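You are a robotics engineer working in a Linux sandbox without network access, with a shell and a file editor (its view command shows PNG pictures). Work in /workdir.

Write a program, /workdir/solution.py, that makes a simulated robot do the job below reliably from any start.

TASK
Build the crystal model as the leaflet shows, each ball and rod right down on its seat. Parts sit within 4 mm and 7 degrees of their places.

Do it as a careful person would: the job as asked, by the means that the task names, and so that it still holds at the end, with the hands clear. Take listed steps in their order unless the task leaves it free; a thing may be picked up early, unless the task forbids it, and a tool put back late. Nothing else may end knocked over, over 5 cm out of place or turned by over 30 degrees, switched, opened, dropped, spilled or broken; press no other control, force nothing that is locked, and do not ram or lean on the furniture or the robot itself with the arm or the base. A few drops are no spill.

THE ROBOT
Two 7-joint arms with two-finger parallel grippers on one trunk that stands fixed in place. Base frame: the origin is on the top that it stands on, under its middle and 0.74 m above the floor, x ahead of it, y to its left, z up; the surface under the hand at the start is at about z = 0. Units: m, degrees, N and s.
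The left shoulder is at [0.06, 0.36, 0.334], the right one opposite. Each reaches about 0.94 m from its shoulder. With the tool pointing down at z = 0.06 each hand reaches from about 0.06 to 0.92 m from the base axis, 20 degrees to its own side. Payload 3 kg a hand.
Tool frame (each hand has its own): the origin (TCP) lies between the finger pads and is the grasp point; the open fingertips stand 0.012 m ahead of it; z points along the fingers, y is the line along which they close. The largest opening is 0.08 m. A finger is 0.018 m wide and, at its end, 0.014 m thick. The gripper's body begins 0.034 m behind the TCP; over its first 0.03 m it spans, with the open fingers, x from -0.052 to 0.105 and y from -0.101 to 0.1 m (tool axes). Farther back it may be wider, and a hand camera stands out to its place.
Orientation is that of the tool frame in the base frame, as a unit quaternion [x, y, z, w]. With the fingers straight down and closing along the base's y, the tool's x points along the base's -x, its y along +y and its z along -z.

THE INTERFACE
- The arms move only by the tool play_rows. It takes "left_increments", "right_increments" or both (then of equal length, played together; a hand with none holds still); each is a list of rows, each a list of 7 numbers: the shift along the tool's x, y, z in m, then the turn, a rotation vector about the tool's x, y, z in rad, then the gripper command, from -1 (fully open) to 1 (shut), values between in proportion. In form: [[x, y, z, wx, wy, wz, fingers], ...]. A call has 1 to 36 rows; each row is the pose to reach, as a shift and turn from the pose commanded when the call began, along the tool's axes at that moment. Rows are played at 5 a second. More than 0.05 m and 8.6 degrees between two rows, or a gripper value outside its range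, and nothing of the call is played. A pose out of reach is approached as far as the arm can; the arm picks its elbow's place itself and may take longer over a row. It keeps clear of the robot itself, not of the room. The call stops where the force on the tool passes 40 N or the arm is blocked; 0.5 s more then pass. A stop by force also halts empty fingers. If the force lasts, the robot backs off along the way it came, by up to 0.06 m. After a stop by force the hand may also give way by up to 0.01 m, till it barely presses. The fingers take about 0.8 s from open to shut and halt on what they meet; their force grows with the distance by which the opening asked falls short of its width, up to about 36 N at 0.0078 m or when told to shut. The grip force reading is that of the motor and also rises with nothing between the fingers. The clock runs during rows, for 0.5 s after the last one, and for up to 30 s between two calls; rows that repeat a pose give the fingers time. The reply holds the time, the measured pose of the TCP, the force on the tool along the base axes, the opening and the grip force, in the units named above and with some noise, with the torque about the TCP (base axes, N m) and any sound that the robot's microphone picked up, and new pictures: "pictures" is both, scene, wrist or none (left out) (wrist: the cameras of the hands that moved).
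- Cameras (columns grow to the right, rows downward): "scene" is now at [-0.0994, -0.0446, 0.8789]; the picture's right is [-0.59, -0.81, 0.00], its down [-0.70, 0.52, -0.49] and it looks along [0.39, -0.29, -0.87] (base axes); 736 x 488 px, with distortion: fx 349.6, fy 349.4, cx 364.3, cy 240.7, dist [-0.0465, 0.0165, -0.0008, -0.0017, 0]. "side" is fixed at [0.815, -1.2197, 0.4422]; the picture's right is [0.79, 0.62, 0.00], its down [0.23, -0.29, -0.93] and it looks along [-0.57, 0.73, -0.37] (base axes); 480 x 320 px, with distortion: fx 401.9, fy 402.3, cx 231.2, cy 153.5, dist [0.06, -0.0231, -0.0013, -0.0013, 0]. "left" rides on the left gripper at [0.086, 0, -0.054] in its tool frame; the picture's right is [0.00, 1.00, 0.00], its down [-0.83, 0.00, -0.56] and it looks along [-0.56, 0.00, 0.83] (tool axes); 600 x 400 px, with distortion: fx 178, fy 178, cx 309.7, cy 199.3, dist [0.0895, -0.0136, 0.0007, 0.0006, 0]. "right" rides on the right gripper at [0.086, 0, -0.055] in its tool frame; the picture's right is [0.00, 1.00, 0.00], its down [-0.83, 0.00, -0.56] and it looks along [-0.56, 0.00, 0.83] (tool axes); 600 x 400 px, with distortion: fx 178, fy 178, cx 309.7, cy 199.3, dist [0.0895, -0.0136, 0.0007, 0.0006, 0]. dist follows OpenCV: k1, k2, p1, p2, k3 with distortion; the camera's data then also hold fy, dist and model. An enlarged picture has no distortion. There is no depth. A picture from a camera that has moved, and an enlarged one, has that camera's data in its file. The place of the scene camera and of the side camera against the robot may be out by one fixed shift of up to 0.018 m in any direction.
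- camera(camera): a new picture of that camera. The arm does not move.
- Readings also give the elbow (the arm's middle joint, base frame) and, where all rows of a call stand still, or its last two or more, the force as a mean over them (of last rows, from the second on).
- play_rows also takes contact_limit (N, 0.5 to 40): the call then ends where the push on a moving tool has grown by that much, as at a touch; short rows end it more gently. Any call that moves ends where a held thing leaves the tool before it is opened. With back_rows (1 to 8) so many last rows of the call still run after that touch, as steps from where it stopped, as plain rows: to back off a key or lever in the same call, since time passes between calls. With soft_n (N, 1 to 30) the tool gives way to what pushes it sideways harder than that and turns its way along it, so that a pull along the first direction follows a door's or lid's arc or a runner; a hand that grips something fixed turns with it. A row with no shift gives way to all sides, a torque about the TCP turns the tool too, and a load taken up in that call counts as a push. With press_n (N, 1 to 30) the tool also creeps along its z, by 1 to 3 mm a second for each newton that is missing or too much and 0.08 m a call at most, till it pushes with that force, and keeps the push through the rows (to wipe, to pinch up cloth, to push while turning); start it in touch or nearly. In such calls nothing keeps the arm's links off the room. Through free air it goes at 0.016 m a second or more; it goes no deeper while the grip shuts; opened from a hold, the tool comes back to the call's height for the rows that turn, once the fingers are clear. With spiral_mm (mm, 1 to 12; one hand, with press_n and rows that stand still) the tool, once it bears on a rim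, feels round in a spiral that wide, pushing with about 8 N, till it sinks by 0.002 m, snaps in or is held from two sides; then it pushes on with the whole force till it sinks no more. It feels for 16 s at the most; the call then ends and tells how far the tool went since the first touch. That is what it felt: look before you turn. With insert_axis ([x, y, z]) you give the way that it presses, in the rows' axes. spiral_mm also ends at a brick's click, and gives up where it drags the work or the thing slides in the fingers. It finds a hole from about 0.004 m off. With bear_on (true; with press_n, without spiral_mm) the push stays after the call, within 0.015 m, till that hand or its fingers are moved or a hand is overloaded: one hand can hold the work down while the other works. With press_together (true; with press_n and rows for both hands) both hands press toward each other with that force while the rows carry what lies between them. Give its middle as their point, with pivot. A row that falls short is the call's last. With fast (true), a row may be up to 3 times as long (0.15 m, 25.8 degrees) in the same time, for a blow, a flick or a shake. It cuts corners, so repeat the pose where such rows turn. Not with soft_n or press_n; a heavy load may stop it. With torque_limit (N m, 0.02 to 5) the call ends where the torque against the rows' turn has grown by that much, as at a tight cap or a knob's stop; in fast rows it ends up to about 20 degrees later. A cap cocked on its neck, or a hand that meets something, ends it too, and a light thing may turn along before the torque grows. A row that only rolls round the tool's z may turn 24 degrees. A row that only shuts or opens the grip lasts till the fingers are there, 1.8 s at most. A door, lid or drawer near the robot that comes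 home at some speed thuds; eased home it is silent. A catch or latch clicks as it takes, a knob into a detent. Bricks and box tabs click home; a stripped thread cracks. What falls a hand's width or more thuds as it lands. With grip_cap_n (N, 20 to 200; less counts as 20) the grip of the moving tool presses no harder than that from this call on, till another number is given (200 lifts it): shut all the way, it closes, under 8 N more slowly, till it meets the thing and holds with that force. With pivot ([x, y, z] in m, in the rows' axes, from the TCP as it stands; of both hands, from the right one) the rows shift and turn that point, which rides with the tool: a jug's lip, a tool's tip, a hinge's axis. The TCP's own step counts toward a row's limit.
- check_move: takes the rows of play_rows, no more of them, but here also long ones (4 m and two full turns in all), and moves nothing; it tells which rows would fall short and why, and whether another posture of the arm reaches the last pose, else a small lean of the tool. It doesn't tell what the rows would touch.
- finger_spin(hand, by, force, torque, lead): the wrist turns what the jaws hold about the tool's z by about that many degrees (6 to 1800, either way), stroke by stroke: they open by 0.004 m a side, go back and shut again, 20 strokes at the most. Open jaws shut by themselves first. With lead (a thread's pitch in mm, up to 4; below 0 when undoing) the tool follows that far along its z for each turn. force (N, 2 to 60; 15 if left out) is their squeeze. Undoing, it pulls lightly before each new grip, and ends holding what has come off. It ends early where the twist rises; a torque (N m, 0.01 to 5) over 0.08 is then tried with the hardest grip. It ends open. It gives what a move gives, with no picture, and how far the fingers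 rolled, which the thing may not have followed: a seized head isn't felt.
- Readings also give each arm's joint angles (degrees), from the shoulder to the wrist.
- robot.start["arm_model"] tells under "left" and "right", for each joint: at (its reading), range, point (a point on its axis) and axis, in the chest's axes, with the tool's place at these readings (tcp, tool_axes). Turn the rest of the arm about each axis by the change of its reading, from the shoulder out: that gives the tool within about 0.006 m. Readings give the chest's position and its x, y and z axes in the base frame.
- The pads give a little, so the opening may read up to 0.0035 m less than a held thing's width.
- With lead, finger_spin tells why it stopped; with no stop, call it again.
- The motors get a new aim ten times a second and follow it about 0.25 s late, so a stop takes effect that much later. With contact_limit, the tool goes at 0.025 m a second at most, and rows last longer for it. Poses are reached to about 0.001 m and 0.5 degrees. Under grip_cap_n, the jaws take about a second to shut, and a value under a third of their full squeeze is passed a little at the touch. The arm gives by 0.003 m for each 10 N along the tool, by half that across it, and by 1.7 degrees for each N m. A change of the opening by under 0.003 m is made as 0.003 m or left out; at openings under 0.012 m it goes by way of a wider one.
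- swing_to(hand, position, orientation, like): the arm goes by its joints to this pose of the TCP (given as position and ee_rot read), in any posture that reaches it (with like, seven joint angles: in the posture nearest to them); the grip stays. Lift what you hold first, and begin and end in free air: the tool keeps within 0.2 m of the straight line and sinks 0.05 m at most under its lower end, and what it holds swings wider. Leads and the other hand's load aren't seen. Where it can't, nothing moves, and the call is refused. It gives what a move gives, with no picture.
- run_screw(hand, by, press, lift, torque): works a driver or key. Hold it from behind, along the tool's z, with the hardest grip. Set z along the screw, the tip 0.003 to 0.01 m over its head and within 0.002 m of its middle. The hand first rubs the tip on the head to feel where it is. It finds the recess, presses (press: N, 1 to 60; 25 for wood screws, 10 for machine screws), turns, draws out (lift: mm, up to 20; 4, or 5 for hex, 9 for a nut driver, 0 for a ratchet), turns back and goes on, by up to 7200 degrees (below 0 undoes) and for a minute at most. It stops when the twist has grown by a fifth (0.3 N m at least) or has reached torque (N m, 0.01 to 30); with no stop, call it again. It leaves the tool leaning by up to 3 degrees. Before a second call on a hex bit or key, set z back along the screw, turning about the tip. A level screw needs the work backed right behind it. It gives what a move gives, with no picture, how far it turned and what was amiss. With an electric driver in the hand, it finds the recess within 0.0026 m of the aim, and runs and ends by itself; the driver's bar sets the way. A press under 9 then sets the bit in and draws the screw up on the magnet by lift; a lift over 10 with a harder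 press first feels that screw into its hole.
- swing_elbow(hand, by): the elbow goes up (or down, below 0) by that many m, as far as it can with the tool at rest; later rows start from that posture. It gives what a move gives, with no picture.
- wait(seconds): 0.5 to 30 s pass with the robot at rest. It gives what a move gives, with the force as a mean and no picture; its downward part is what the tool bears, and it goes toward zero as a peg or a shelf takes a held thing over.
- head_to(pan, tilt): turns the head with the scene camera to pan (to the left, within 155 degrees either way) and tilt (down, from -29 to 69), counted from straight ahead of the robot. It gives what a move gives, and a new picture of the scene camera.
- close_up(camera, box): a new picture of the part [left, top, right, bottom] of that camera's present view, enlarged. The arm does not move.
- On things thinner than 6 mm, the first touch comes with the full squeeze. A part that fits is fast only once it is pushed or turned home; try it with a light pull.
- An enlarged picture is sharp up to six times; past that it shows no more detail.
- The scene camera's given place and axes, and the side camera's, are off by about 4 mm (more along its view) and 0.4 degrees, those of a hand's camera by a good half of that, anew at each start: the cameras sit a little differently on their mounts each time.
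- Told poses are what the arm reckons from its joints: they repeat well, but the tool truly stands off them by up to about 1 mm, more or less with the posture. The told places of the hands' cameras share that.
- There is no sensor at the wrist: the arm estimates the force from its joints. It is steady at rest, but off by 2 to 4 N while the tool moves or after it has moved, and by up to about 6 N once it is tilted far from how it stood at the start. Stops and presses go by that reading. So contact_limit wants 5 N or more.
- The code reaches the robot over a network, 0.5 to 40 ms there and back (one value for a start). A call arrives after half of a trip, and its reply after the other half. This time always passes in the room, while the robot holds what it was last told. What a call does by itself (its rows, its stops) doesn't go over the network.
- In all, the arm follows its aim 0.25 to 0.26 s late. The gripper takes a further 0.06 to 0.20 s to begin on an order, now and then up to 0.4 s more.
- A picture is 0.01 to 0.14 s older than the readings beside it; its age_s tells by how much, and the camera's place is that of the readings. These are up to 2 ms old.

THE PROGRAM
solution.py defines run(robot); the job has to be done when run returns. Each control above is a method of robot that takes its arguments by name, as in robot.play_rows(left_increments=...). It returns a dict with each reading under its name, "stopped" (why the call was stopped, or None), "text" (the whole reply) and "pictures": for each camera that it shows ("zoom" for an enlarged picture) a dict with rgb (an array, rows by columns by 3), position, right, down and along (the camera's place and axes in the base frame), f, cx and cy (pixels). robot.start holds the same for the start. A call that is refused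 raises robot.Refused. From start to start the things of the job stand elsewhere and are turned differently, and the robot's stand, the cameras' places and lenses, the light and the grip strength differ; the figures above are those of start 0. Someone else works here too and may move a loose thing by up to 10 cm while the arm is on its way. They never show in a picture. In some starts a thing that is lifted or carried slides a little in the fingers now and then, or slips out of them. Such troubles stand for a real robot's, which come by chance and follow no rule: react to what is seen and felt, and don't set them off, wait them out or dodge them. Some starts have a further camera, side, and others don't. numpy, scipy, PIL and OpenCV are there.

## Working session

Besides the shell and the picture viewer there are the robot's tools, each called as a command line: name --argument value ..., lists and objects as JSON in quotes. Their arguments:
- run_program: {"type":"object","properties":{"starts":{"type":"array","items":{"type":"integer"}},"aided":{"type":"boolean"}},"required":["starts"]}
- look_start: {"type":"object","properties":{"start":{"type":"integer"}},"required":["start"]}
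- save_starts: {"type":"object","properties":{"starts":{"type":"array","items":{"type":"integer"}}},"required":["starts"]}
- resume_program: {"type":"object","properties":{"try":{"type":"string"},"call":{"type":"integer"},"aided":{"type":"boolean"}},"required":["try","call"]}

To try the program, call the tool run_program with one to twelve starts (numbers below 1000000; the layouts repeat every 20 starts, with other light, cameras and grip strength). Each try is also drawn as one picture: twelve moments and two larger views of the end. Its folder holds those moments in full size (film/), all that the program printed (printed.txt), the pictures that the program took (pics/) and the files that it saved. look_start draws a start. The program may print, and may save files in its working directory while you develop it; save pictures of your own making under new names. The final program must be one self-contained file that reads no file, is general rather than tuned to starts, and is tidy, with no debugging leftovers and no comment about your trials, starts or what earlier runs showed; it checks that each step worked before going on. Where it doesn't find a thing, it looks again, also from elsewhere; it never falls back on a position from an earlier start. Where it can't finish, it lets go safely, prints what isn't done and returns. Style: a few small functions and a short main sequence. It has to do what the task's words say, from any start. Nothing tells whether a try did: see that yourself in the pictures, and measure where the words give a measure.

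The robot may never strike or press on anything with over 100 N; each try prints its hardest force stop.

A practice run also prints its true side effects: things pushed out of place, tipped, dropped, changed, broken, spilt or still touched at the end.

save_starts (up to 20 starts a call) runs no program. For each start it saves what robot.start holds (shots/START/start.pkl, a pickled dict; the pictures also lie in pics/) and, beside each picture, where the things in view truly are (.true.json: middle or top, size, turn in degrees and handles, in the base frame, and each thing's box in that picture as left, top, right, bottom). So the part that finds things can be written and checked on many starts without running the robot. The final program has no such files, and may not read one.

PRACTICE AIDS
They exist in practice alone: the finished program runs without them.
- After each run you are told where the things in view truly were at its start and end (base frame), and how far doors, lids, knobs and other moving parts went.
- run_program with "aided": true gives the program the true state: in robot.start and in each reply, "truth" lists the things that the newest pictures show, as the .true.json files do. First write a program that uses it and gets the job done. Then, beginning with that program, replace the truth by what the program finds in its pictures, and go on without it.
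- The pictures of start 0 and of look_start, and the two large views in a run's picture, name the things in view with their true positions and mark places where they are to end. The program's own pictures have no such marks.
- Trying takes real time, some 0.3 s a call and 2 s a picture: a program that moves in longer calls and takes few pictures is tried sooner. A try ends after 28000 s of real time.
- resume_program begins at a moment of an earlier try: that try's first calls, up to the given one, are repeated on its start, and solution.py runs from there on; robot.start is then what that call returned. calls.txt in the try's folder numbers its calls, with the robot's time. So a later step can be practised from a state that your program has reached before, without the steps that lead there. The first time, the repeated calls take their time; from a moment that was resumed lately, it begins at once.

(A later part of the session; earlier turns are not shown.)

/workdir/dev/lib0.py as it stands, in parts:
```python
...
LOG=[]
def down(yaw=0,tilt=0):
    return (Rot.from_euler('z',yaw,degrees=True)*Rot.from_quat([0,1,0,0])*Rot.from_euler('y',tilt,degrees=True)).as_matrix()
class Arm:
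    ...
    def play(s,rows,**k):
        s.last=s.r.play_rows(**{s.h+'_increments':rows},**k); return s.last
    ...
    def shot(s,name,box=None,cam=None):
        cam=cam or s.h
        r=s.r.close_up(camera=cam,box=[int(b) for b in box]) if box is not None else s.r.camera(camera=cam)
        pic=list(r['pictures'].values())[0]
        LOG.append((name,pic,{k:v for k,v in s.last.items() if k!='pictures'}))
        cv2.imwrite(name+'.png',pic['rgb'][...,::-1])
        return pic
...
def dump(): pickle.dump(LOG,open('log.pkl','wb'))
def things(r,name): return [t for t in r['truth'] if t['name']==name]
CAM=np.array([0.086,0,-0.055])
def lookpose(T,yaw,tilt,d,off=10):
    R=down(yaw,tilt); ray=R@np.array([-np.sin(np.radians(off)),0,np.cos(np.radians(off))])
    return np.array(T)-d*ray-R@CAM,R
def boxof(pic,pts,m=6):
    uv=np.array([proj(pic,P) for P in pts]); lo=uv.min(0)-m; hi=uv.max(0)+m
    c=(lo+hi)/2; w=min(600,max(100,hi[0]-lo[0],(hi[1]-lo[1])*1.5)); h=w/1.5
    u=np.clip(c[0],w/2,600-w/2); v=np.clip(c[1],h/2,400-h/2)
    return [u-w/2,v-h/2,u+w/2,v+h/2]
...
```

View /workdir/tmp/a.png

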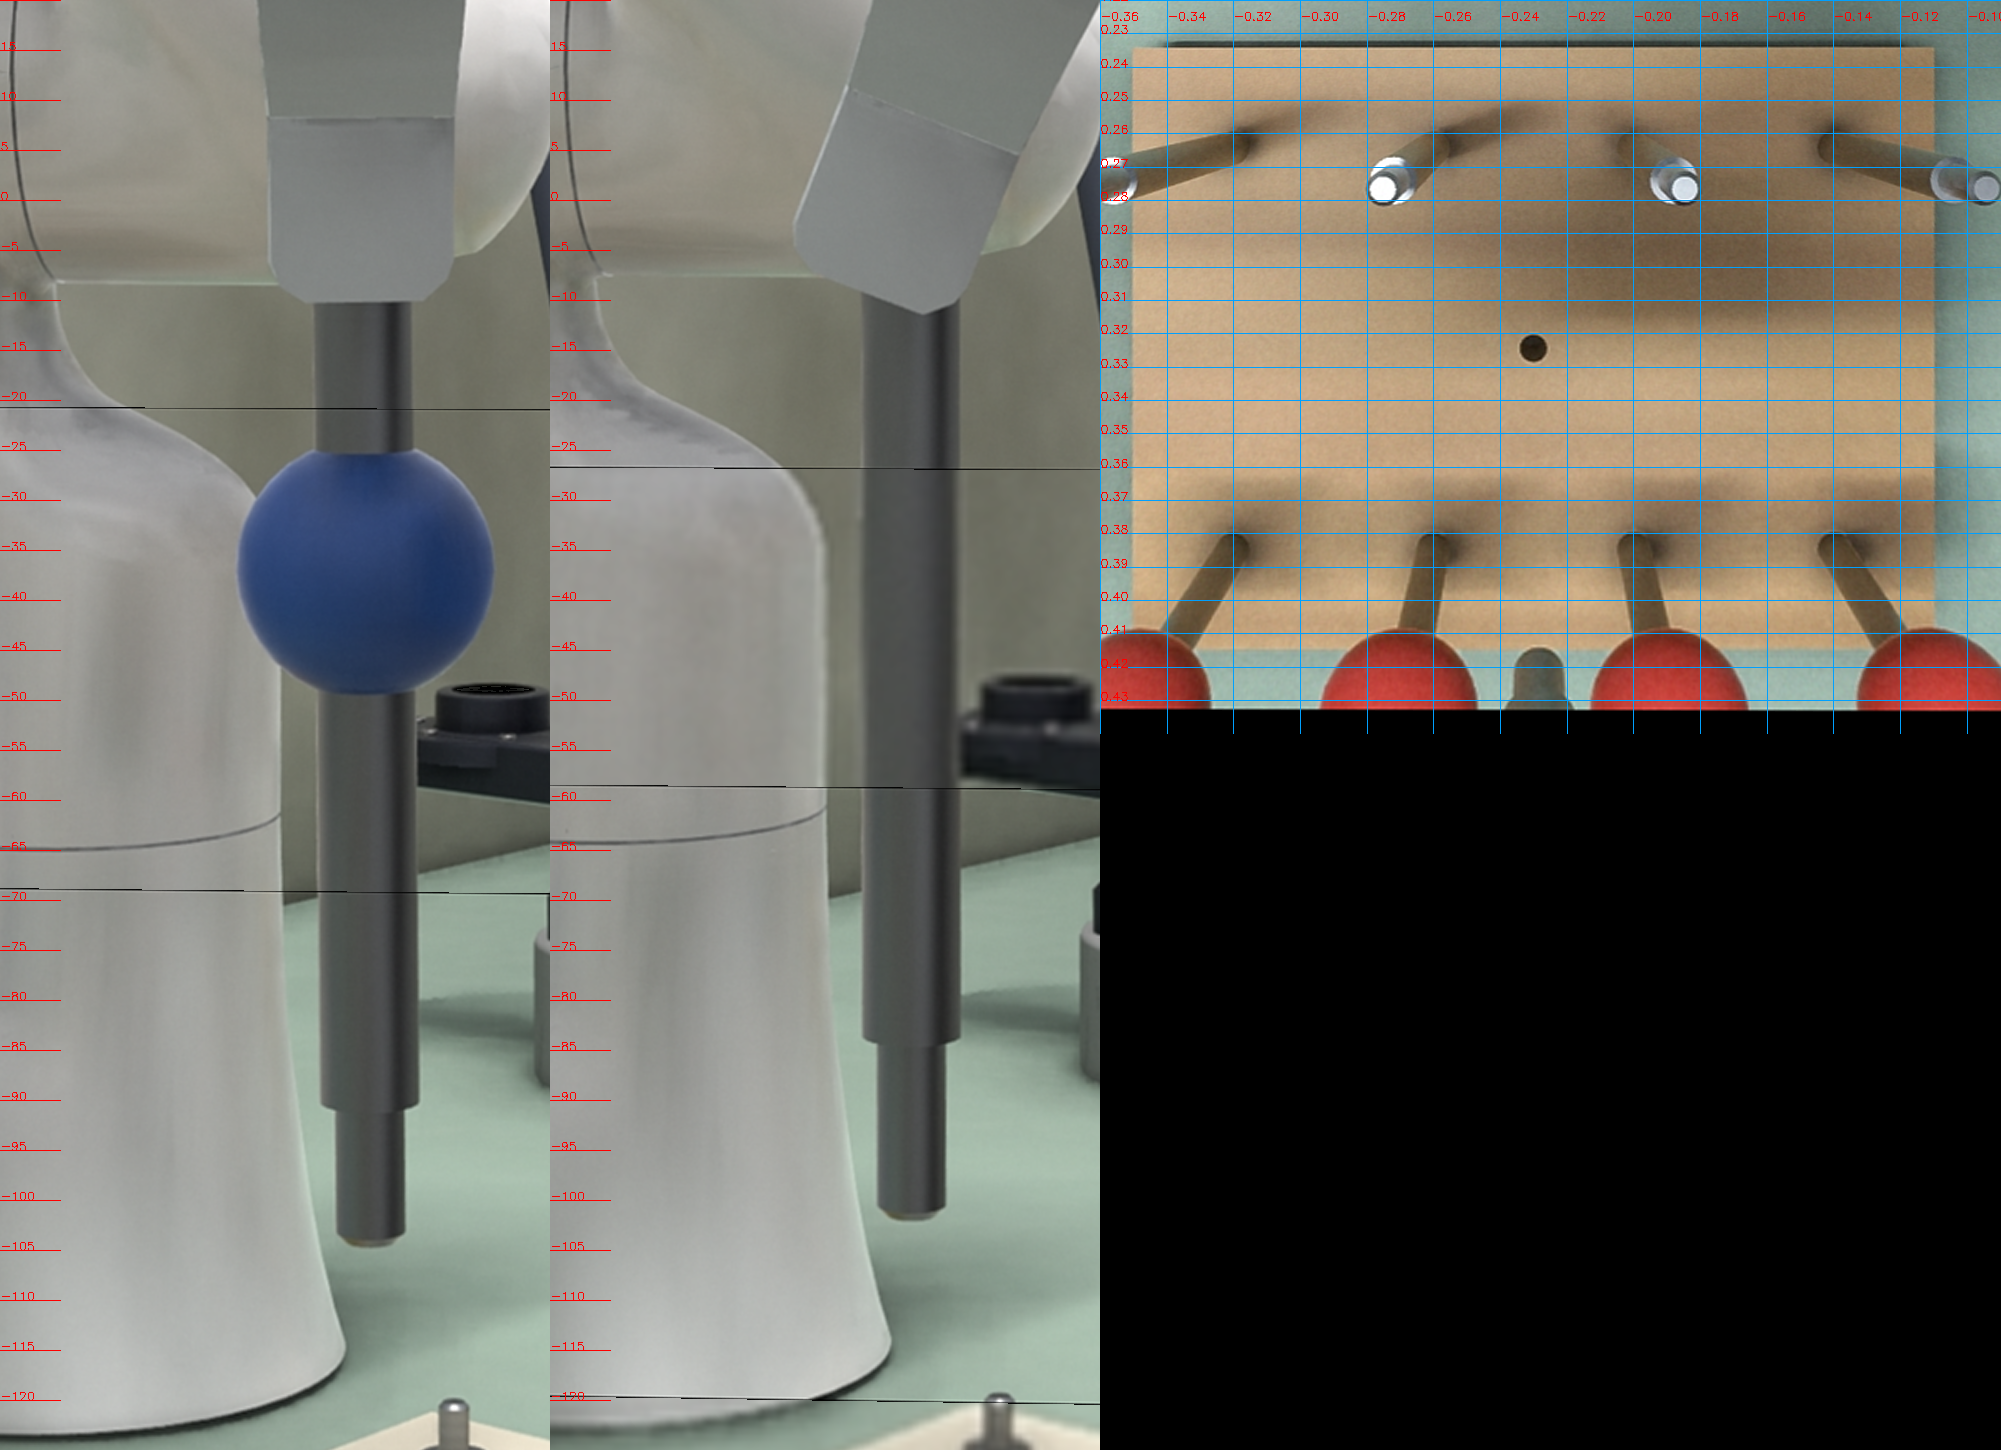

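```bash
cd /workdir; cat > dev/e7.py <<'EOF'
def run(robot):
    a=Arm(robot); b=Arm(robot,'left')
    B=np.array(things(robot.start,'crystal model base')[0]['centre'])
    LOG.append(('start',robot.start['pictures']['right'],{k:v for k,v in robot.start.items() if k!='pictures'}))
    b.go([0.45,0.30,0.35]); a.last=b.last
    def go(p,R):
        rows=a.rows(p,R); a.play(rows+rows[-1:]*2)
    a.go([*a.p[:2],max(0.36,a.p[2])])
    a.go([0.38,-0.62,0.36],down(0,10))
    R=down(0,18)
    for i,y in enumerate((-0.80,-0.52,-0.24)):
        go(np.array([0.33,y,0.42])-R@CAM,R)
        a.shot(f's{i}',[160,30,460,230]); a.shot(f'w{i}',[0,0,600,400])
    p,R=lookpose([0.33,-0.24,0.06],0,45,0.33); go(p,R); a.shot('o0',[160,30,460,230])
    cs=[B+[x,y,0] for x in(-.11,.11) for y in (-.11,.11)]
    for i,(yaw,tilt,d) in enumerate([(45,30,.36),(-30,50,.36),(-95,30,.36)]):
        p,R=lookpose(B,yaw,tilt,d); go(p,R); print(np.linalg.norm(a.p-p))
        pic=a.shot(f'f{i}'); a.shot(f'c{i}',boxof(pic,cs))
    p,R=lookpose([0.36,-0.77,0.02],-20,45,0.33); go(p,R); a.shot('o1',[160,30,460,230])
    dump()
EOF
cat dev/lib0.py dev/e7.py > solution.py
```

```text
(no output)
```

run_program --starts '[0,1,2,3,4,5,6,7,8,9]' --aided true

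```text
start 0: the program ran to its end; ended at 26 s after 25 calls; force stops 0; side effects: none; picture: runs/011_start0/film.png
truly, at the start (base frame, m): crystal model base middle [0.255, -0.5, 0.018], turned 95.0 degrees; green ball middle [0.356, -0.881, 0.025], turned 87.0 degrees; green ball middle [0.359, -0.827, 0.025], turned 87.0 degrees; green ball middle [0.363, -0.719, 0.025], turned 87.0 degrees; green ball middle [0.366, -0.665, 0.025], turned 87.0 degrees; green ball middle [0.301, -0.878, 0.025], turned 87.0 degrees; green ball middle [0.306, -0.77, 0.025], turned 87.0 degrees; green ball middle [0.308, -0.717, 0.025], turned 87.0 degrees; green ball middle [0.311, -0.663, 0.025], turned 87.0 degrees; red ball middle [0.361, -0.773, 0.025], turned 87.0 degrees; red ball middle [0.304, -0.824, 0.025], turned 87.0 degrees; square frame middle [0.188, -0.765, 0.021], turned 87.0 degrees; stemmed red ball middle [0.305, -0.322, 0.073], turned 92.0 degrees; corner rod middle [0.185, -0.327, 0.075], turned 92.0 degrees; stemmed red ball middle [0.303, -0.262, 0.073], turned 92.0 degrees; corner rod middle [0.183, -0.267, 0.075], turned 92.0 degrees
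truly, at the end (base frame, m): crystal model base middle [0.255, -0.5, 0.018], turned 95.0 degrees; green ball middle [0.356, -0.881, 0.025], turned 87.0 degrees; green ball middle [0.359, -0.827, 0.025], turned 87.0 degrees; green ball middle [0.363, -0.719, 0.025], turned 87.0 degrees; green ball middle [0.366, -0.665, 0.025], turned 87.0 degrees; green ball middle [0.301, -0.878, 0.025], turned 87.0 degrees; green ball middle [0.306, -0.77, 0.025], turned 87.0 degrees; green ball middle [0.308, -0.717, 0.025], turned 87.0 degrees; green ball middle [0.311, -0.663, 0.025], turned 87.0 degrees; red ball middle [0.361, -0.773, 0.025], turned 87.0 degrees; red ball middle [0.304, -0.824, 0.025], turned 87.0 degrees; square frame middle [0.188, -0.765, 0.021], turned 87.0 degrees; stemmed red ball middle [0.305, -0.322, 0.073], turned 92.0 degrees; corner rod middle [0.185, -0.327, 0.075], turned 92.0 degrees; stemmed red ball middle [0.303, -0.262, 0.073], turned 92.0 degrees; corner rod middle [0.183, -0.267, 0.075], turned 92.0 degrees
0.001047663500007265
0.0006970221844822915
0.001111170544526149

start 1: the program ran to its end; ended at 27 s after 25 calls; force stops 0; side effects: none; picture: runs/011_start1/film.png
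truly, at the start (base frame, m): crystal model base middle [0.298, -0.495, 0.018], turned -82.0 degrees; green ball middle [0.364, -0.883, 0.025], turned 87.0 degrees; green ball middle [0.367, -0.829, 0.025], turned 87.0 degrees; green ball middle [0.374, -0.721, 0.025], turned 87.0 degrees; green ball middle [0.377, -0.667, 0.025], turned 87.0 degrees; green ball middle [0.309, -0.88, 0.025], turned 87.0 degrees; green ball middle [0.315, -0.772, 0.025], turned 87.0 degrees; green ball middle [0.319, -0.718, 0.025], turned 87.0 degrees; green ball middle [0.322, -0.664, 0.025], turned 87.0 degrees; red ball middle [0.37, -0.775, 0.025], turned 87.0 degrees; red ball middle [0.312, -0.826, 0.025], turned 87.0 degrees; square frame middle [0.198, -0.765, 0.021], turned 87.0 degrees; stemmed red ball middle [0.339, -0.325, 0.073], turned 86.0 degrees; corner rod middle [0.22, -0.316, 0.075], turned 86.0 degrees; stemmed red ball middle [0.344, -0.265, 0.073], turned 86.0 degrees; corner rod middle [0.224, -0.256, 0.075], turned 86.0 degrees
truly, at the end (base frame, m): crystal model base middle [0.298, -0.495, 0.018], turned -82.0 degrees; green ball middle [0.364, -0.883, 0.025], turned 87.0 degrees; green ball middle [0.367, -0.829, 0.025], turned 87.0 degrees; green ball middle [0.374, -0.721, 0.025], turned 87.0 degrees; green ball middle [0.377, -0.667, 0.025], turned 87.0 degrees; green ball middle [0.309, -0.88, 0.025], turned 87.0 degrees; green ball middle [0.315, -0.772, 0.025], turned 87.0 degrees; green ball middle [0.319, -0.718, 0.025], turned 87.0 degrees; green ball middle [0.322, -0.664, 0.025], turned 87.0 degrees; red ball middle [0.37, -0.775, 0.025], turned 87.0 degrees; red ball middle [0.312, -0.826, 0.025], turned 87.0 degrees; square frame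 middle [0.198, -0.765, 0.021], turned 87.0 degrees; stemmed red ball middle [0.339, -0.325, 0.073], turned 86.0 degrees; corner rod middle [0.22, -0.316, 0.075], turned 86.0 degrees; stemmed red ball middle [0.344, -0.265, 0.073], turned 86.0 degrees; corner rod middle [0.224, -0.256, 0.075], turned 86.0 degrees
0.0005609800699526942
0.0007951231018463364
0.001429264236936794

start 2: the program ran to its end; ended at 28 s after 25 calls; force stops 0; side effects: none; picture: runs/011_start2/film.png
truly, at the start (base frame, m): crystal model base middle [0.313, -0.528, 0.018], turned 87.0 degrees; green ball middle [0.449, -0.939, 0.025], turned 86.0 degrees; green ball middle [0.452, -0.885, 0.025], turned 86.0 degrees; green ball middle [0.459, -0.778, 0.025], turned 86.0 degrees; green ball middle [0.462, -0.724, 0.025], turned 86.0 degrees; green ball middle [0.394, -0.936, 0.025], turned 86.0 degrees; green ball middle [0.401, -0.828, 0.025], turned 86.0 degrees; green ball middle [0.404, -0.774, 0.025], turned 86.0 degrees; green ball middle [0.366, -0.698, 0.025], turned -49.0 degrees; red ball middle [0.455, -0.831, 0.025], turned 86.0 degrees; red ball middle [0.397, -0.882, 0.025], turned 86.0 degrees; square frame middle [0.283, -0.821, 0.021], turned 86.0 degrees; stemmed red ball middle [0.385, -0.37, 0.073], turned 90.0 degrees; corner rod middle [0.265, -0.37, 0.075], turned 90.0 degrees; stemmed red ball middle [0.385, -0.31, 0.073], turned 90.0 degrees; corner rod middle [0.265, -0.31, 0.075], turned 90.0 degrees
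truly, at the end (base frame, m): crystal model base middle [0.313, -0.528, 0.018], turned 87.0 degrees; green ball middle [0.449, -0.939, 0.025], turned 86.0 degrees; green ball middle [0.452, -0.885, 0.025], turned 86.0 degrees; green ball middle [0.459, -0.778, 0.025], turned 86.0 degrees; green ball middle [0.462, -0.724, 0.025], turned 86.0 degrees; green ball middle [0.394, -0.936, 0.025], turned 86.0 degrees; green ball middle [0.401, -0.828, 0.025], turned 86.0 degrees; green ball middle [0.404, -0.774, 0.025], turned 86.0 degrees; green ball middle [0.366, -0.698, 0.025], turned -49.0 degrees; red ball middle [0.455, -0.831, 0.025], turned 86.0 degrees; red ball middle [0.397, -0.882, 0.025], turned 86.0 degrees; square frame middle [0.283, -0.821, 0.021], turned 86.0 degrees; stemmed red ball middle [0.385, -0.37, 0.073], turned 90.0 degrees; corner rod middle [0.265, -0.37, 0.075], turned 90.0 degrees; stemmed red ball middle [0.385, -0.31, 0.073], turned 90.0 degrees; corner rod middle [0.265, -0.31, 0.075], turned 90.0 degrees
0.0003408820055880698
0.0009132182027323694
0.000631026790652907

start 3: the program ran to its end; ended at 25 s after 25 calls; force stops 0; side effects: none; picture: runs/011_start3/film.png
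truly, at the start (base frame, m): crystal model base middle [0.272, -0.485, 0.018], turned 89.0 degrees; green ball middle [0.433, -0.878, 0.025], turned 88.0 degrees; green ball middle [0.435, -0.824, 0.025], turned 88.0 degrees; green ball middle [0.44, -0.716, 0.025], turned 88.0 degrees; green ball middle [0.442, -0.662, 0.025], turned 88.0 degrees; green ball middle [0.378, -0.876, 0.025], turned 88.0 degrees; green ball middle [0.383, -0.768, 0.025], turned 88.0 degrees; green ball middle [0.385, -0.714, 0.025], turned 88.0 degrees; green ball middle [0.357, -0.633, 0.025], turned 54.0 degrees; red ball middle [0.438, -0.77, 0.025], turned 88.0 degrees; red ball middle [0.381, -0.822, 0.025], turned 88.0 degrees; square frame middle [0.265, -0.764, 0.021], turned 88.0 degrees; stemmed red ball middle [0.407, -0.315, 0.073], turned 92.0 degrees; corner rod middle [0.287, -0.319, 0.075], turned 92.0 degrees; stemmed red ball middle [0.406, -0.255, 0.073], turned 92.0 degrees; corner rod middle [0.286, -0.259, 0.075], turned 92.0 degrees
truly, at the end (base frame, m): crystal model base middle [0.272, -0.485, 0.018], turned 89.0 degrees; green ball middle [0.433, -0.878, 0.025], turned 88.0 degrees; green ball middle [0.435, -0.824, 0.025], turned 88.0 degrees; green ball middle [0.44, -0.716, 0.025], turned 88.0 degrees; green ball middle [0.442, -0.662, 0.025], turned 88.0 degrees; green ball middle [0.378, -0.876, 0.025], turned 88.0 degrees; green ball middle [0.383, -0.768, 0.025], turned 88.0 degrees; green ball middle [0.385, -0.714, 0.025], turned 88.0 degrees; green ball middle [0.357, -0.633, 0.025], turned 54.0 degrees; red ball middle [0.438, -0.77, 0.025], turned 88.0 degrees; red ball middle [0.381, -0.822, 0.025], turned 88.0 degrees; square frame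 middle [0.265, -0.764, 0.021], turned 88.0 degrees; stemmed red ball middle [0.407, -0.315, 0.073], turned 92.0 degrees; corner rod middle [0.287, -0.319, 0.075], turned 92.0 degrees; stemmed red ball middle [0.406, -0.255, 0.073], turned 92.0 degrees; corner rod middle [0.286, -0.259, 0.075], turned 92.0 degrees
0.0014192708206487525
0.0013844195367730917
0.0009298199980251219

start 4: the program ran to its end; ended at 25 s after 25 calls; force stops 0; side effects: none; picture: runs/011_start4/film.png
truly, at the start (base frame, m): crystal model base middle [0.314, -0.503, 0.018], turned 92.0 degrees; green ball middle [0.448, -0.883, 0.025], turned 90.0 degrees; green ball middle [0.448, -0.829, 0.025], turned 90.0 degrees; green ball middle [0.447, -0.721, 0.025], turned 90.0 degrees; green ball middle [0.447, -0.667, 0.025], turned 90.0 degrees; green ball middle [0.393, -0.884, 0.025], turned 90.0 degrees; green ball middle [0.392, -0.776, 0.025], turned 90.0 degrees; green ball middle [0.392, -0.722, 0.025], turned 90.0 degrees; green ball middle [0.366, -0.657, 0.025], turned -68.0 degrees; red ball middle [0.447, -0.775, 0.025], turned 90.0 degrees; red ball middle [0.393, -0.83, 0.025], turned 90.0 degrees; square frame middle [0.274, -0.776, 0.021], turned 90.0 degrees; stemmed red ball middle [0.385, -0.32, 0.073], turned 90.0 degrees; corner rod middle [0.265, -0.32, 0.075], turned 90.0 degrees; stemmed red ball middle [0.385, -0.26, 0.073], turned 90.0 degrees; corner rod middle [0.265, -0.26, 0.075], turned 90.0 degrees
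truly, at the end (base frame, m): crystal model base middle [0.314, -0.503, 0.018], turned 92.0 degrees; green ball middle [0.448, -0.883, 0.025], turned 90.0 degrees; green ball middle [0.448, -0.829, 0.025], turned 90.0 degrees; green ball middle [0.447, -0.721, 0.025], turned 90.0 degrees; green ball middle [0.447, -0.667, 0.025], turned 90.0 degrees; green ball middle [0.393, -0.884, 0.025], turned 90.0 degrees; green ball middle [0.392, -0.776, 0.025], turned 90.0 degrees; green ball middle [0.392, -0.722, 0.025], turned 90.0 degrees; green ball middle [0.366, -0.657, 0.025], turned -68.0 degrees; red ball middle [0.447, -0.775, 0.025], turned 90.0 degrees; red ball middle [0.393, -0.83, 0.025], turned 90.0 degrees; square frame middle [0.274, -0.776, 0.021], turned 90.0 degrees; stemmed red ball middle [0.385, -0.32, 0.073], turned 90.0 degrees; corner rod middle [0.265, -0.32, 0.075], turned 90.0 degrees; stemmed red ball middle [0.385, -0.26, 0.073], turned 90.0 degrees; corner rod middle [0.265, -0.26, 0.075], turned 90.0 degrees
0.0005004970900711161
0.00044372454554119435
0.00036817647528472917

start 5: the program ran to its end; ended at 28 s after 25 calls; force stops 0; side effects: none; picture: runs/011_start5/film.png
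truly, at the start (base frame, m): crystal model base middle [0.306, -0.491, 0.018], turned 90.0 degrees; green ball middle [0.457, -0.879, 0.025], turned 91.0 degrees; green ball middle [0.456, -0.825, 0.025], turned 91.0 degrees; green ball middle [0.453, -0.717, 0.025], turned 91.0 degrees; green ball middle [0.452, -0.663, 0.025], turned 91.0 degrees; green ball middle [0.402, -0.88, 0.025], turned 91.0 degrees; green ball middle [0.4, -0.772, 0.025], turned 91.0 degrees; green ball middle [0.398, -0.718, 0.025], turned 91.0 degrees; green ball middle [0.397, -0.664, 0.025], turned 91.0 degrees; red ball middle [0.455, -0.771, 0.025], turned 91.0 degrees; red ball middle [0.401, -0.826, 0.025], turned 91.0 degrees; square frame middle [0.282, -0.775, 0.021], turned 91.0 degrees; stemmed red ball middle [0.385, -0.32, 0.073], turned 90.0 degrees; corner rod middle [0.265, -0.32, 0.075], turned 90.0 degrees; stemmed red ball middle [0.385, -0.26, 0.073], turned 90.0 degrees; corner rod middle [0.265, -0.26, 0.075], turned 90.0 degrees
truly, at the end (base frame, m): crystal model base middle [0.306, -0.491, 0.018], turned 90.0 degrees; green ball middle [0.457, -0.879, 0.025], turned 91.0 degrees; green ball middle [0.456, -0.825, 0.025], turned 91.0 degrees; green ball middle [0.453, -0.717, 0.025], turned 91.0 degrees; green ball middle [0.452, -0.663, 0.025], turned 91.0 degrees; green ball middle [0.402, -0.88, 0.025], turned 91.0 degrees; green ball middle [0.4, -0.772, 0.025], turned 91.0 degrees; green ball middle [0.398, -0.718, 0.025], turned 91.0 degrees; green ball middle [0.397, -0.664, 0.025], turned 91.0 degrees; red ball middle [0.455, -0.771, 0.025], turned 91.0 degrees; red ball middle [0.401, -0.826, 0.025], turned 91.0 degrees; square frame middle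 [0.282, -0.775, 0.021], turned 91.0 degrees; stemmed red ball middle [0.385, -0.32, 0.073], turned 90.0 degrees; corner rod middle [0.265, -0.32, 0.075], turned 90.0 degrees; stemmed red ball middle [0.385, -0.26, 0.073], turned 90.0 degrees; corner rod middle [0.265, -0.26, 0.075], turned 90.0 degrees
0.0014522414463083069
0.0009005462103626455
0.0007797009998215139

start 6: the program ran to its end; ended at 26 s after 25 calls; force stops 0; side effects: none; picture: runs/011_start6/film.png
truly, at the start (base frame, m): crystal model base middle [0.326, -0.485, 0.018], turned -82.0 degrees; green ball middle [0.424, -0.874, 0.025], turned 94.0 degrees; green ball middle [0.42, -0.82, 0.025], turned 94.0 degrees; green ball middle [0.413, -0.713, 0.025], turned 94.0 degrees; green ball middle [0.41, -0.659, 0.025], turned 94.0 degrees; green ball middle [0.369, -0.878, 0.025], turned 94.0 degrees; green ball middle [0.362, -0.77, 0.025], turned 94.0 degrees; green ball middle [0.359, -0.716, 0.025], turned 94.0 degrees; green ball middle [0.355, -0.662, 0.025], turned 94.0 degrees; red ball middle [0.417, -0.766, 0.025], turned 94.0 degrees; red ball middle [0.365, -0.824, 0.025], turned 94.0 degrees; square frame middle [0.244, -0.777, 0.021], turned 94.0 degrees; stemmed red ball middle [0.385, -0.32, 0.073], turned 90.0 degrees; corner rod middle [0.265, -0.32, 0.075], turned 90.0 degrees; stemmed red ball middle [0.385, -0.26, 0.073], turned 90.0 degrees; corner rod middle [0.265, -0.26, 0.075], turned 90.0 degrees
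truly, at the end (base frame, m): crystal model base middle [0.326, -0.485, 0.018], turned -82.0 degrees; green ball middle [0.424, -0.874, 0.025], turned 94.0 degrees; green ball middle [0.42, -0.82, 0.025], turned 94.0 degrees; green ball middle [0.413, -0.713, 0.025], turned 94.0 degrees; green ball middle [0.41, -0.659, 0.025], turned 94.0 degrees; green ball middle [0.369, -0.878, 0.025], turned 94.0 degrees; green ball middle [0.362, -0.77, 0.025], turned 94.0 degrees; green ball middle [0.359, -0.716, 0.025], turned 94.0 degrees; green ball middle [0.355, -0.662, 0.025], turned 94.0 degrees; red ball middle [0.417, -0.766, 0.025], turned 94.0 degrees; red ball middle [0.365, -0.824, 0.025], turned 94.0 degrees; square frame middle [0.244, -0.777, 0.021], turned 94.0 degrees; stemmed red ball middle [0.385, -0.32, 0.073], turned 90.0 degrees; corner rod middle [0.265, -0.32, 0.075], turned 90.0 degrees; stemmed red ball middle [0.385, -0.26, 0.073], turned 90.0 degrees; corner rod middle [0.265, -0.26, 0.075], turned 90.0 degrees
0.000632627343053261
0.0005411632189360943
0.0013765403672188438

start 7: the program ran to its end; ended at 25 s after 25 calls; force stops 0; side effects: none; picture: runs/011_start7/film.png
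truly, at the start (base frame, m): crystal model base middle [0.317, -0.527, 0.018], turned 177.0 degrees; green ball middle [0.496, -0.934, 0.025], turned 89.0 degrees; green ball middle [0.497, -0.88, 0.025], turned 89.0 degrees; green ball middle [0.5, -0.772, 0.025], turned 89.0 degrees; green ball middle [0.501, -0.718, 0.025], turned 89.0 degrees; green ball middle [0.441, -0.933, 0.025], turned 89.0 degrees; green ball middle [0.444, -0.825, 0.025], turned 89.0 degrees; green ball middle [0.445, -0.771, 0.025], turned 89.0 degrees; green ball middle [0.446, -0.717, 0.025], turned 89.0 degrees; red ball middle [0.499, -0.826, 0.025], turned 89.0 degrees; red ball middle [0.442, -0.879, 0.025], turned 89.0 degrees; square frame middle [0.326, -0.822, 0.021], turned 89.0 degrees; stemmed red ball middle [0.435, -0.37, 0.073], turned 90.0 degrees; corner rod middle [0.315, -0.37, 0.075], turned 90.0 degrees; stemmed red ball middle [0.435, -0.31, 0.073], turned 90.0 degrees; corner rod middle [0.315, -0.31, 0.075], turned 90.0 degrees
truly, at the end (base frame, m): crystal model base middle [0.317, -0.527, 0.018], turned 177.0 degrees; green ball middle [0.496, -0.934, 0.025], turned 89.0 degrees; green ball middle [0.497, -0.88, 0.025], turned 89.0 degrees; green ball middle [0.5, -0.772, 0.025], turned 89.0 degrees; green ball middle [0.501, -0.718, 0.025], turned 89.0 degrees; green ball middle [0.441, -0.933, 0.025], turned 89.0 degrees; green ball middle [0.444, -0.825, 0.025], turned 89.0 degrees; green ball middle [0.445, -0.771, 0.025], turned 89.0 degrees; green ball middle [0.446, -0.717, 0.025], turned 89.0 degrees; red ball middle [0.499, -0.826, 0.025], turned 89.0 degrees; red ball middle [0.442, -0.879, 0.025], turned 89.0 degrees; square frame middle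 [0.326, -0.822, 0.021], turned 89.0 degrees; stemmed red ball middle [0.435, -0.37, 0.073], turned 90.0 degrees; corner rod middle [0.315, -0.37, 0.075], turned 90.0 degrees; stemmed red ball middle [0.435, -0.31, 0.073], turned 90.0 degrees; corner rod middle [0.315, -0.31, 0.075], turned 90.0 degrees
0.001028034219759274
0.0007150458821652519
0.0010034952989063169

start 8: the program ran to its end; ended at 27 s after 25 calls; force stops 0; side effects: none; picture: runs/011_start8/film.png
truly, at the start (base frame, m): crystal model base middle [0.336, -0.524, 0.018], turned 88.0 degrees; green ball middle [0.48, -0.936, 0.025], turned 86.0 degrees; green ball middle [0.484, -0.882, 0.025], turned 86.0 degrees; green ball middle [0.492, -0.774, 0.025], turned 86.0 degrees; green ball middle [0.496, -0.721, 0.025], turned 86.0 degrees; green ball middle [0.425, -0.932, 0.025], turned 86.0 degrees; green ball middle [0.433, -0.824, 0.025], turned 86.0 degrees; green ball middle [0.437, -0.77, 0.025], turned 86.0 degrees; green ball middle [0.402, -0.691, 0.025], turned -3.0 degrees; red ball middle [0.488, -0.828, 0.025], turned 86.0 degrees; red ball middle [0.429, -0.878, 0.025], turned 86.0 degrees; square frame middle [0.315, -0.815, 0.021], turned 86.0 degrees; stemmed red ball middle [0.406, -0.369, 0.073], turned 91.0 degrees; corner rod middle [0.286, -0.37, 0.075], turned 91.0 degrees; stemmed red ball middle [0.406, -0.309, 0.073], turned 91.0 degrees; corner rod middle [0.286, -0.31, 0.075], turned 91.0 degrees
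truly, at the end (base frame, m): crystal model base middle [0.336, -0.524, 0.018], turned 88.0 degrees; green ball middle [0.48, -0.936, 0.025], turned 86.0 degrees; green ball middle [0.484, -0.882, 0.025], turned 86.0 degrees; green ball middle [0.492, -0.774, 0.025], turned 86.0 degrees; green ball middle [0.496, -0.721, 0.025], turned 86.0 degrees; green ball middle [0.425, -0.932, 0.025], turned 86.0 degrees; green ball middle [0.433, -0.824, 0.025], turned 86.0 degrees; green ball middle [0.437, -0.77, 0.025], turned 86.0 degrees; green ball middle [0.402, -0.691, 0.025], turned -3.0 degrees; red ball middle [0.488, -0.828, 0.025], turned 86.0 degrees; red ball middle [0.429, -0.878, 0.025], turned 86.0 degrees; square frame middle [0.315, -0.815, 0.021], turned 86.0 degrees; stemmed red ball middle [0.406, -0.369, 0.073], turned 91.0 degrees; corner rod middle [0.286, -0.37, 0.075], turned 91.0 degrees; stemmed red ball middle [0.406, -0.309, 0.073], turned 91.0 degrees; corner rod middle [0.286, -0.31, 0.075], turned 91.0 degrees
0.0004994677629187078
0.0004895009713044739
0.0005637460450982414

start 9: the program ran to its end; ended at 27 s after 25 calls; force stops 0; side effects: none; picture: runs/011_start9/film.png
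truly, at the start (base frame, m): crystal model base middle [0.303, -0.496, 0.018], turned 92.0 degrees; green ball middle [0.44, -0.87, 0.025], turned 93.0 degrees; green ball middle [0.437, -0.816, 0.025], turned 93.0 degrees; green ball middle [0.431, -0.708, 0.025], turned 93.0 degrees; green ball middle [0.428, -0.654, 0.025], turned 93.0 degrees; green ball middle [0.385, -0.873, 0.025], turned 93.0 degrees; green ball middle [0.379, -0.765, 0.025], turned 93.0 degrees; green ball middle [0.376, -0.711, 0.025], turned 93.0 degrees; green ball middle [0.373, -0.657, 0.025], turned 93.0 degrees; red ball middle [0.434, -0.762, 0.025], turned 93.0 degrees; red ball middle [0.382, -0.819, 0.025], turned 93.0 degrees; square frame middle [0.261, -0.771, 0.021], turned 93.0 degrees; stemmed red ball middle [0.37, -0.35, 0.06], turned 158.0 degrees; corner rod middle [0.268, -0.317, 0.075], turned 93.0 degrees; stemmed red ball middle [0.384, -0.25, 0.073], turned 93.0 degrees; corner rod middle [0.264, -0.257, 0.075], turned 93.0 degrees
truly, at the end (base frame, m): crystal model base middle [0.303, -0.496, 0.018], turned 92.0 degrees; green ball middle [0.44, -0.87, 0.025], turned 93.0 degrees; green ball middle [0.437, -0.816, 0.025], turned 93.0 degrees; green ball middle [0.431, -0.708, 0.025], turned 93.0 degrees; green ball middle [0.428, -0.654, 0.025], turned 93.0 degrees; green ball middle [0.385, -0.873, 0.025], turned 93.0 degrees; green ball middle [0.379, -0.765, 0.025], turned 93.0 degrees; green ball middle [0.376, -0.711, 0.025], turned 93.0 degrees; green ball middle [0.373, -0.657, 0.025], turned 93.0 degrees; red ball middle [0.434, -0.762, 0.025], turned 93.0 degrees; red ball middle [0.382, -0.819, 0.025], turned 93.0 degrees; square frame middle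 [0.261, -0.771, 0.021], turned 93.0 degrees; stemmed red ball middle [0.37, -0.35, 0.06], turned 158.0 degrees; corner rod middle [0.268, -0.317, 0.075], turned 93.0 degrees; stemmed red ball middle [0.384, -0.25, 0.073], turned 93.0 degrees; corner rod middle [0.264, -0.257, 0.075], turned 93.0 degrees
0.0013456506518110198
0.0012984307488129302
0.0010717789792941699
```

```bash
cd /workdir && ls && cat dev/lib0.py && cat dev/e7.py && cat dev/mont.py && ls runs/011_start0 runs/011_start0/pics | head -80
```

```text
dev
pics
runs
shots
solution.py
start0
tmp
import numpy as np, cv2, pickle, time
from scipy.spatial.transform import Rotation as Rot
np.set_printoptions(precision=4,suppress=True,linewidth=160)
LOG=[]
def down(yaw=0,tilt=0):
    return (Rot.from_euler('z',yaw,degrees=True)*Rot.from_quat([0,1,0,0])*Rot.from_euler('y',tilt,degrees=True)).as_matrix()
class Arm:
    def __init__(s,robot,hand='right'):
        s.r=robot; s.h=hand; s.last=robot.start; s.g=-1.0
    @property
    def p(s): return np.array(s.last[s.h+'_position'])
    @property
    def R(s): return Rot.from_quat(s.last[s.h+'_ee_rot']).as_matrix()
    def rows(s,p,R,step=0.04,ang=7.5,g=None):
        g=s.g if g is None else g
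        d=s.R.T@(np.array(p)-s.p); w=Rot.from_matrix(s.R.T@R).as_rotvec()
        n=int(max(1,np.ceil(np.linalg.norm(d)/step),np.ceil(np.degrees(np.linalg.norm(w))/ang)))
        return [[*map(float,d*k/n),*map(float,w*k/n),g] for k in range(1,n+1)]
    def play(s,rows,**k):
        s.last=s.r.play_rows(**{s.h+'_increments':rows},**k); return s.last
    def go(s,p,R=None,step=0.04,**k):
        R=s.R if R is None else R
        while True:
            rows=s.rows(p,R,step)
            s.play(rows[:36],**k)
            if len(rows)<=36 or s.last['stopped']: break
        return s.last
    def grip(s,g,**k):
        s.g=g; return s.play([[0,0,0,0,0,0,g]]*2,**k)
    def check(s,p,R):
        return s.r.check_move(**{s.h+'_increments':s.rows(p,R,0.1,20)})
    def shot(s,name,box=None,cam=None):
        cam=cam or s.h
        r=s.r.close_up(camera=cam,box=[int(b) for b in box]) if box is not None else s.r.camera(camera=cam)
        pic=list(r['pictures'].values())[0]
        LOG.append((name,pic,{k:v for k,v in s.last.items() if k!='pictures'}))
        cv2.imwrite(name+'.png',pic['rgb'][...,::-1])
        return pic
def proj(pic,P):
    d=np.array(P)-pic['position']; x=d@pic['right']/(d@pic['along']); y=d@pic['down']/(d@pic['along'])
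    k=pic.get('dist',np.zeros(5)); r2=x*x+y*y; s=1+k[0]*r2+k[1]*r2*r2
    return np.array([pic['cx']+pic['f']*(x*s+2*k[2]*x*y+k[3]*(r2+2*x*x)),pic['cy']+pic.get('fy',pic['f'])*(y*s+k[2]*(r2+2*y*y)+2*k[3]*x*y)])
def boxat(pic,P,w=100):
    u,v=proj(pic,P); H,W=pic['rgb'].shape[:2]; h=w*H/W
    u=np.clip(u,w/2,W-w/2); v=np.clip(v,h/2,H-h/2)
    return [u-w/2,v-h/2,u+w/2,v+h/2]
def dump(): pickle.dump(LOG,open('log.pkl','wb'))
def things(r,name): return [t for t in r['truth'] if t['name']==name]
CAM=np.array([0.086,0,-0.055])
def lookpose(T,yaw,tilt,d,off=10):
    R=down(yaw,tilt); ray=R@np.array([-np.sin(np.radians(off)),0,np.cos(np.radians(off))])
    return np.array(T)-d*ray-R@CAM,R
def boxof(pic,pts,m=6):
    uv=np.array([proj(pic,P) for P in pts]); lo=uv.min(0)-m; hi=uv.max(0)+m
    c=(lo+hi)/2; w=min(600,max(100,hi[0]-lo[0],(hi[1]-lo[1])*1.5)); h=w/1.5
    u=np.clip(c[0],w/2,600-w/2); v=np.clip(c[1],h/2,400-h/2)
    return [u-w/2,v-h/2,u+w/2,v+h/2]
def gap(w): return float(np.clip(1-w/0.04,-1,1))
def st(a,tag):
    r=a.last; h=a.h
    print(f"{tag:10s} t={r['clock']:.1f} p={a.p} F={r[h+'_force']} gap={r[h+'_finger_gap']} gf={r[h+'_finger_force']} stop={r['stopped']}",[l for l in r['text'].split('\n') if not l.startswith(('left','right','chest','head','clock'))])
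def tr(a,name,near):
    T=[t for t in a.last.get('truth',[]) if name in t['name']]
    if T:
        t=min(T,key=lambda t:np.linalg.norm(np.array(t['centre'])-near)); print('     truth',t['name'],t['centre'],t['yaw'],t['tilt'],t['foot_top_z'])
    else: print('     no truth')
def run(robot):
    a=Arm(robot); b=Arm(robot,'left')
    B=np.array(things(robot.start,'crystal model base')[0]['centre'])
    LOG.append(('start',robot.start['pictures']['right'],{k:v for k,v in robot.start.items() if k!='pictures'}))
    b.go([0.45,0.30,0.35]); a.last=b.last
    def go(p,R):
        rows=a.rows(p,R); a.play(rows+rows[-1:]*2)
    a.go([*a.p[:2],max(0.36,a.p[2])])
    a.go([0.38,-0.62,0.36],down(0,10))
    R=down(0,18)
    for i,y in enumerate((-0.80,-0.52,-0.24)):
        go(np.array([0.33,y,0.42])-R@CAM,R)
        a.shot(f's{i}',[160,30,460,230]); a.shot(f'w{i}',[0,0,600,400])
    p,R=lookpose([0.33,-0.24,0.06],0,45,0.33); go(p,R); a.shot('o0',[160,30,460,230])
    cs=[B+[x,y,0] for x in(-.11,.11) for y in (-.11,.11)]
    for i,(yaw,tilt,d) in enumerate([(45,30,.36),(-30,50,.36),(-95,30,.36)]):
        p,R=lookpose(B,yaw,tilt,d); go(p,R); print(np.linalg.norm(a.p-p))
        pic=a.shot(f'f{i}'); a.shot(f'c{i}',boxof(pic,cs))
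    p,R=lookpose([0.36,-0.77,0.02],-20,45,0.33); go(p,R); a.shot('o1',[160,30,460,230])
    dump()
import sys,cv2,numpy as np,glob,os
# mont.py dir cols scale names...
d=sys.argv[1]; cols=int(sys.argv[2]); sc=float(sys.argv[3]); fs=[]
for n in sys.argv[4:]: fs+=sorted(glob.glob(os.path.join(d,n+'.png')))
ims=[]
for f in fs:
    im=cv2.resize(cv2.imread(f),(int(600*sc),int(400*sc)),interpolation=cv2.INTER_AREA if sc<1 else cv2.INTER_CUBIC)
    cv2.putText(im,os.path.basename(f)[:-4],(4,16),0,0.55,(0,255,255),1,cv2.LINE_AA); ims.append(im)
while len(ims)%cols: ims.append(ims[0]*0)
cv2.imwrite('/workdir/tmp/a.png',np.vstack([np.hstack(ims[r:r+cols]) for r in range(0,len(ims),cols)]))
runs/011_start0:
c0.png
c1.png
c2.png
calls.txt
f0.png
f1.png
f2.png
film
film.png
log.pkl
o0.png
o1.png
pics
printed.txt
s0.png
s1.png
s2.png
solution.py
w0.png
w1.png
w2.png

runs/011_start0/pics:
000_left.json
000_left.png
000_right.json
000_right.png
000_scene.json
000_scene.png
000_side.json
000_side.png
006_zoom.json
006_zoom.png
007_zoom.json
007_zoom.png
009_zoom.json
009_zoom.png
010_zoom.json
010_zoom.png
013_zoom.json
013_zoom.png
014_zoom.json
014_zoom.png
016_zoom.json
016_zoom.png
018_right.json
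018_right.png
019_zoom.json
019_zoom.png
022_right.json
022_right.png
023_zoom.json
023_zoom.png
025_right.json
025_right.png
026_zoom.json
026_zoom.png
029_zoom.json
029_zoom.png
```

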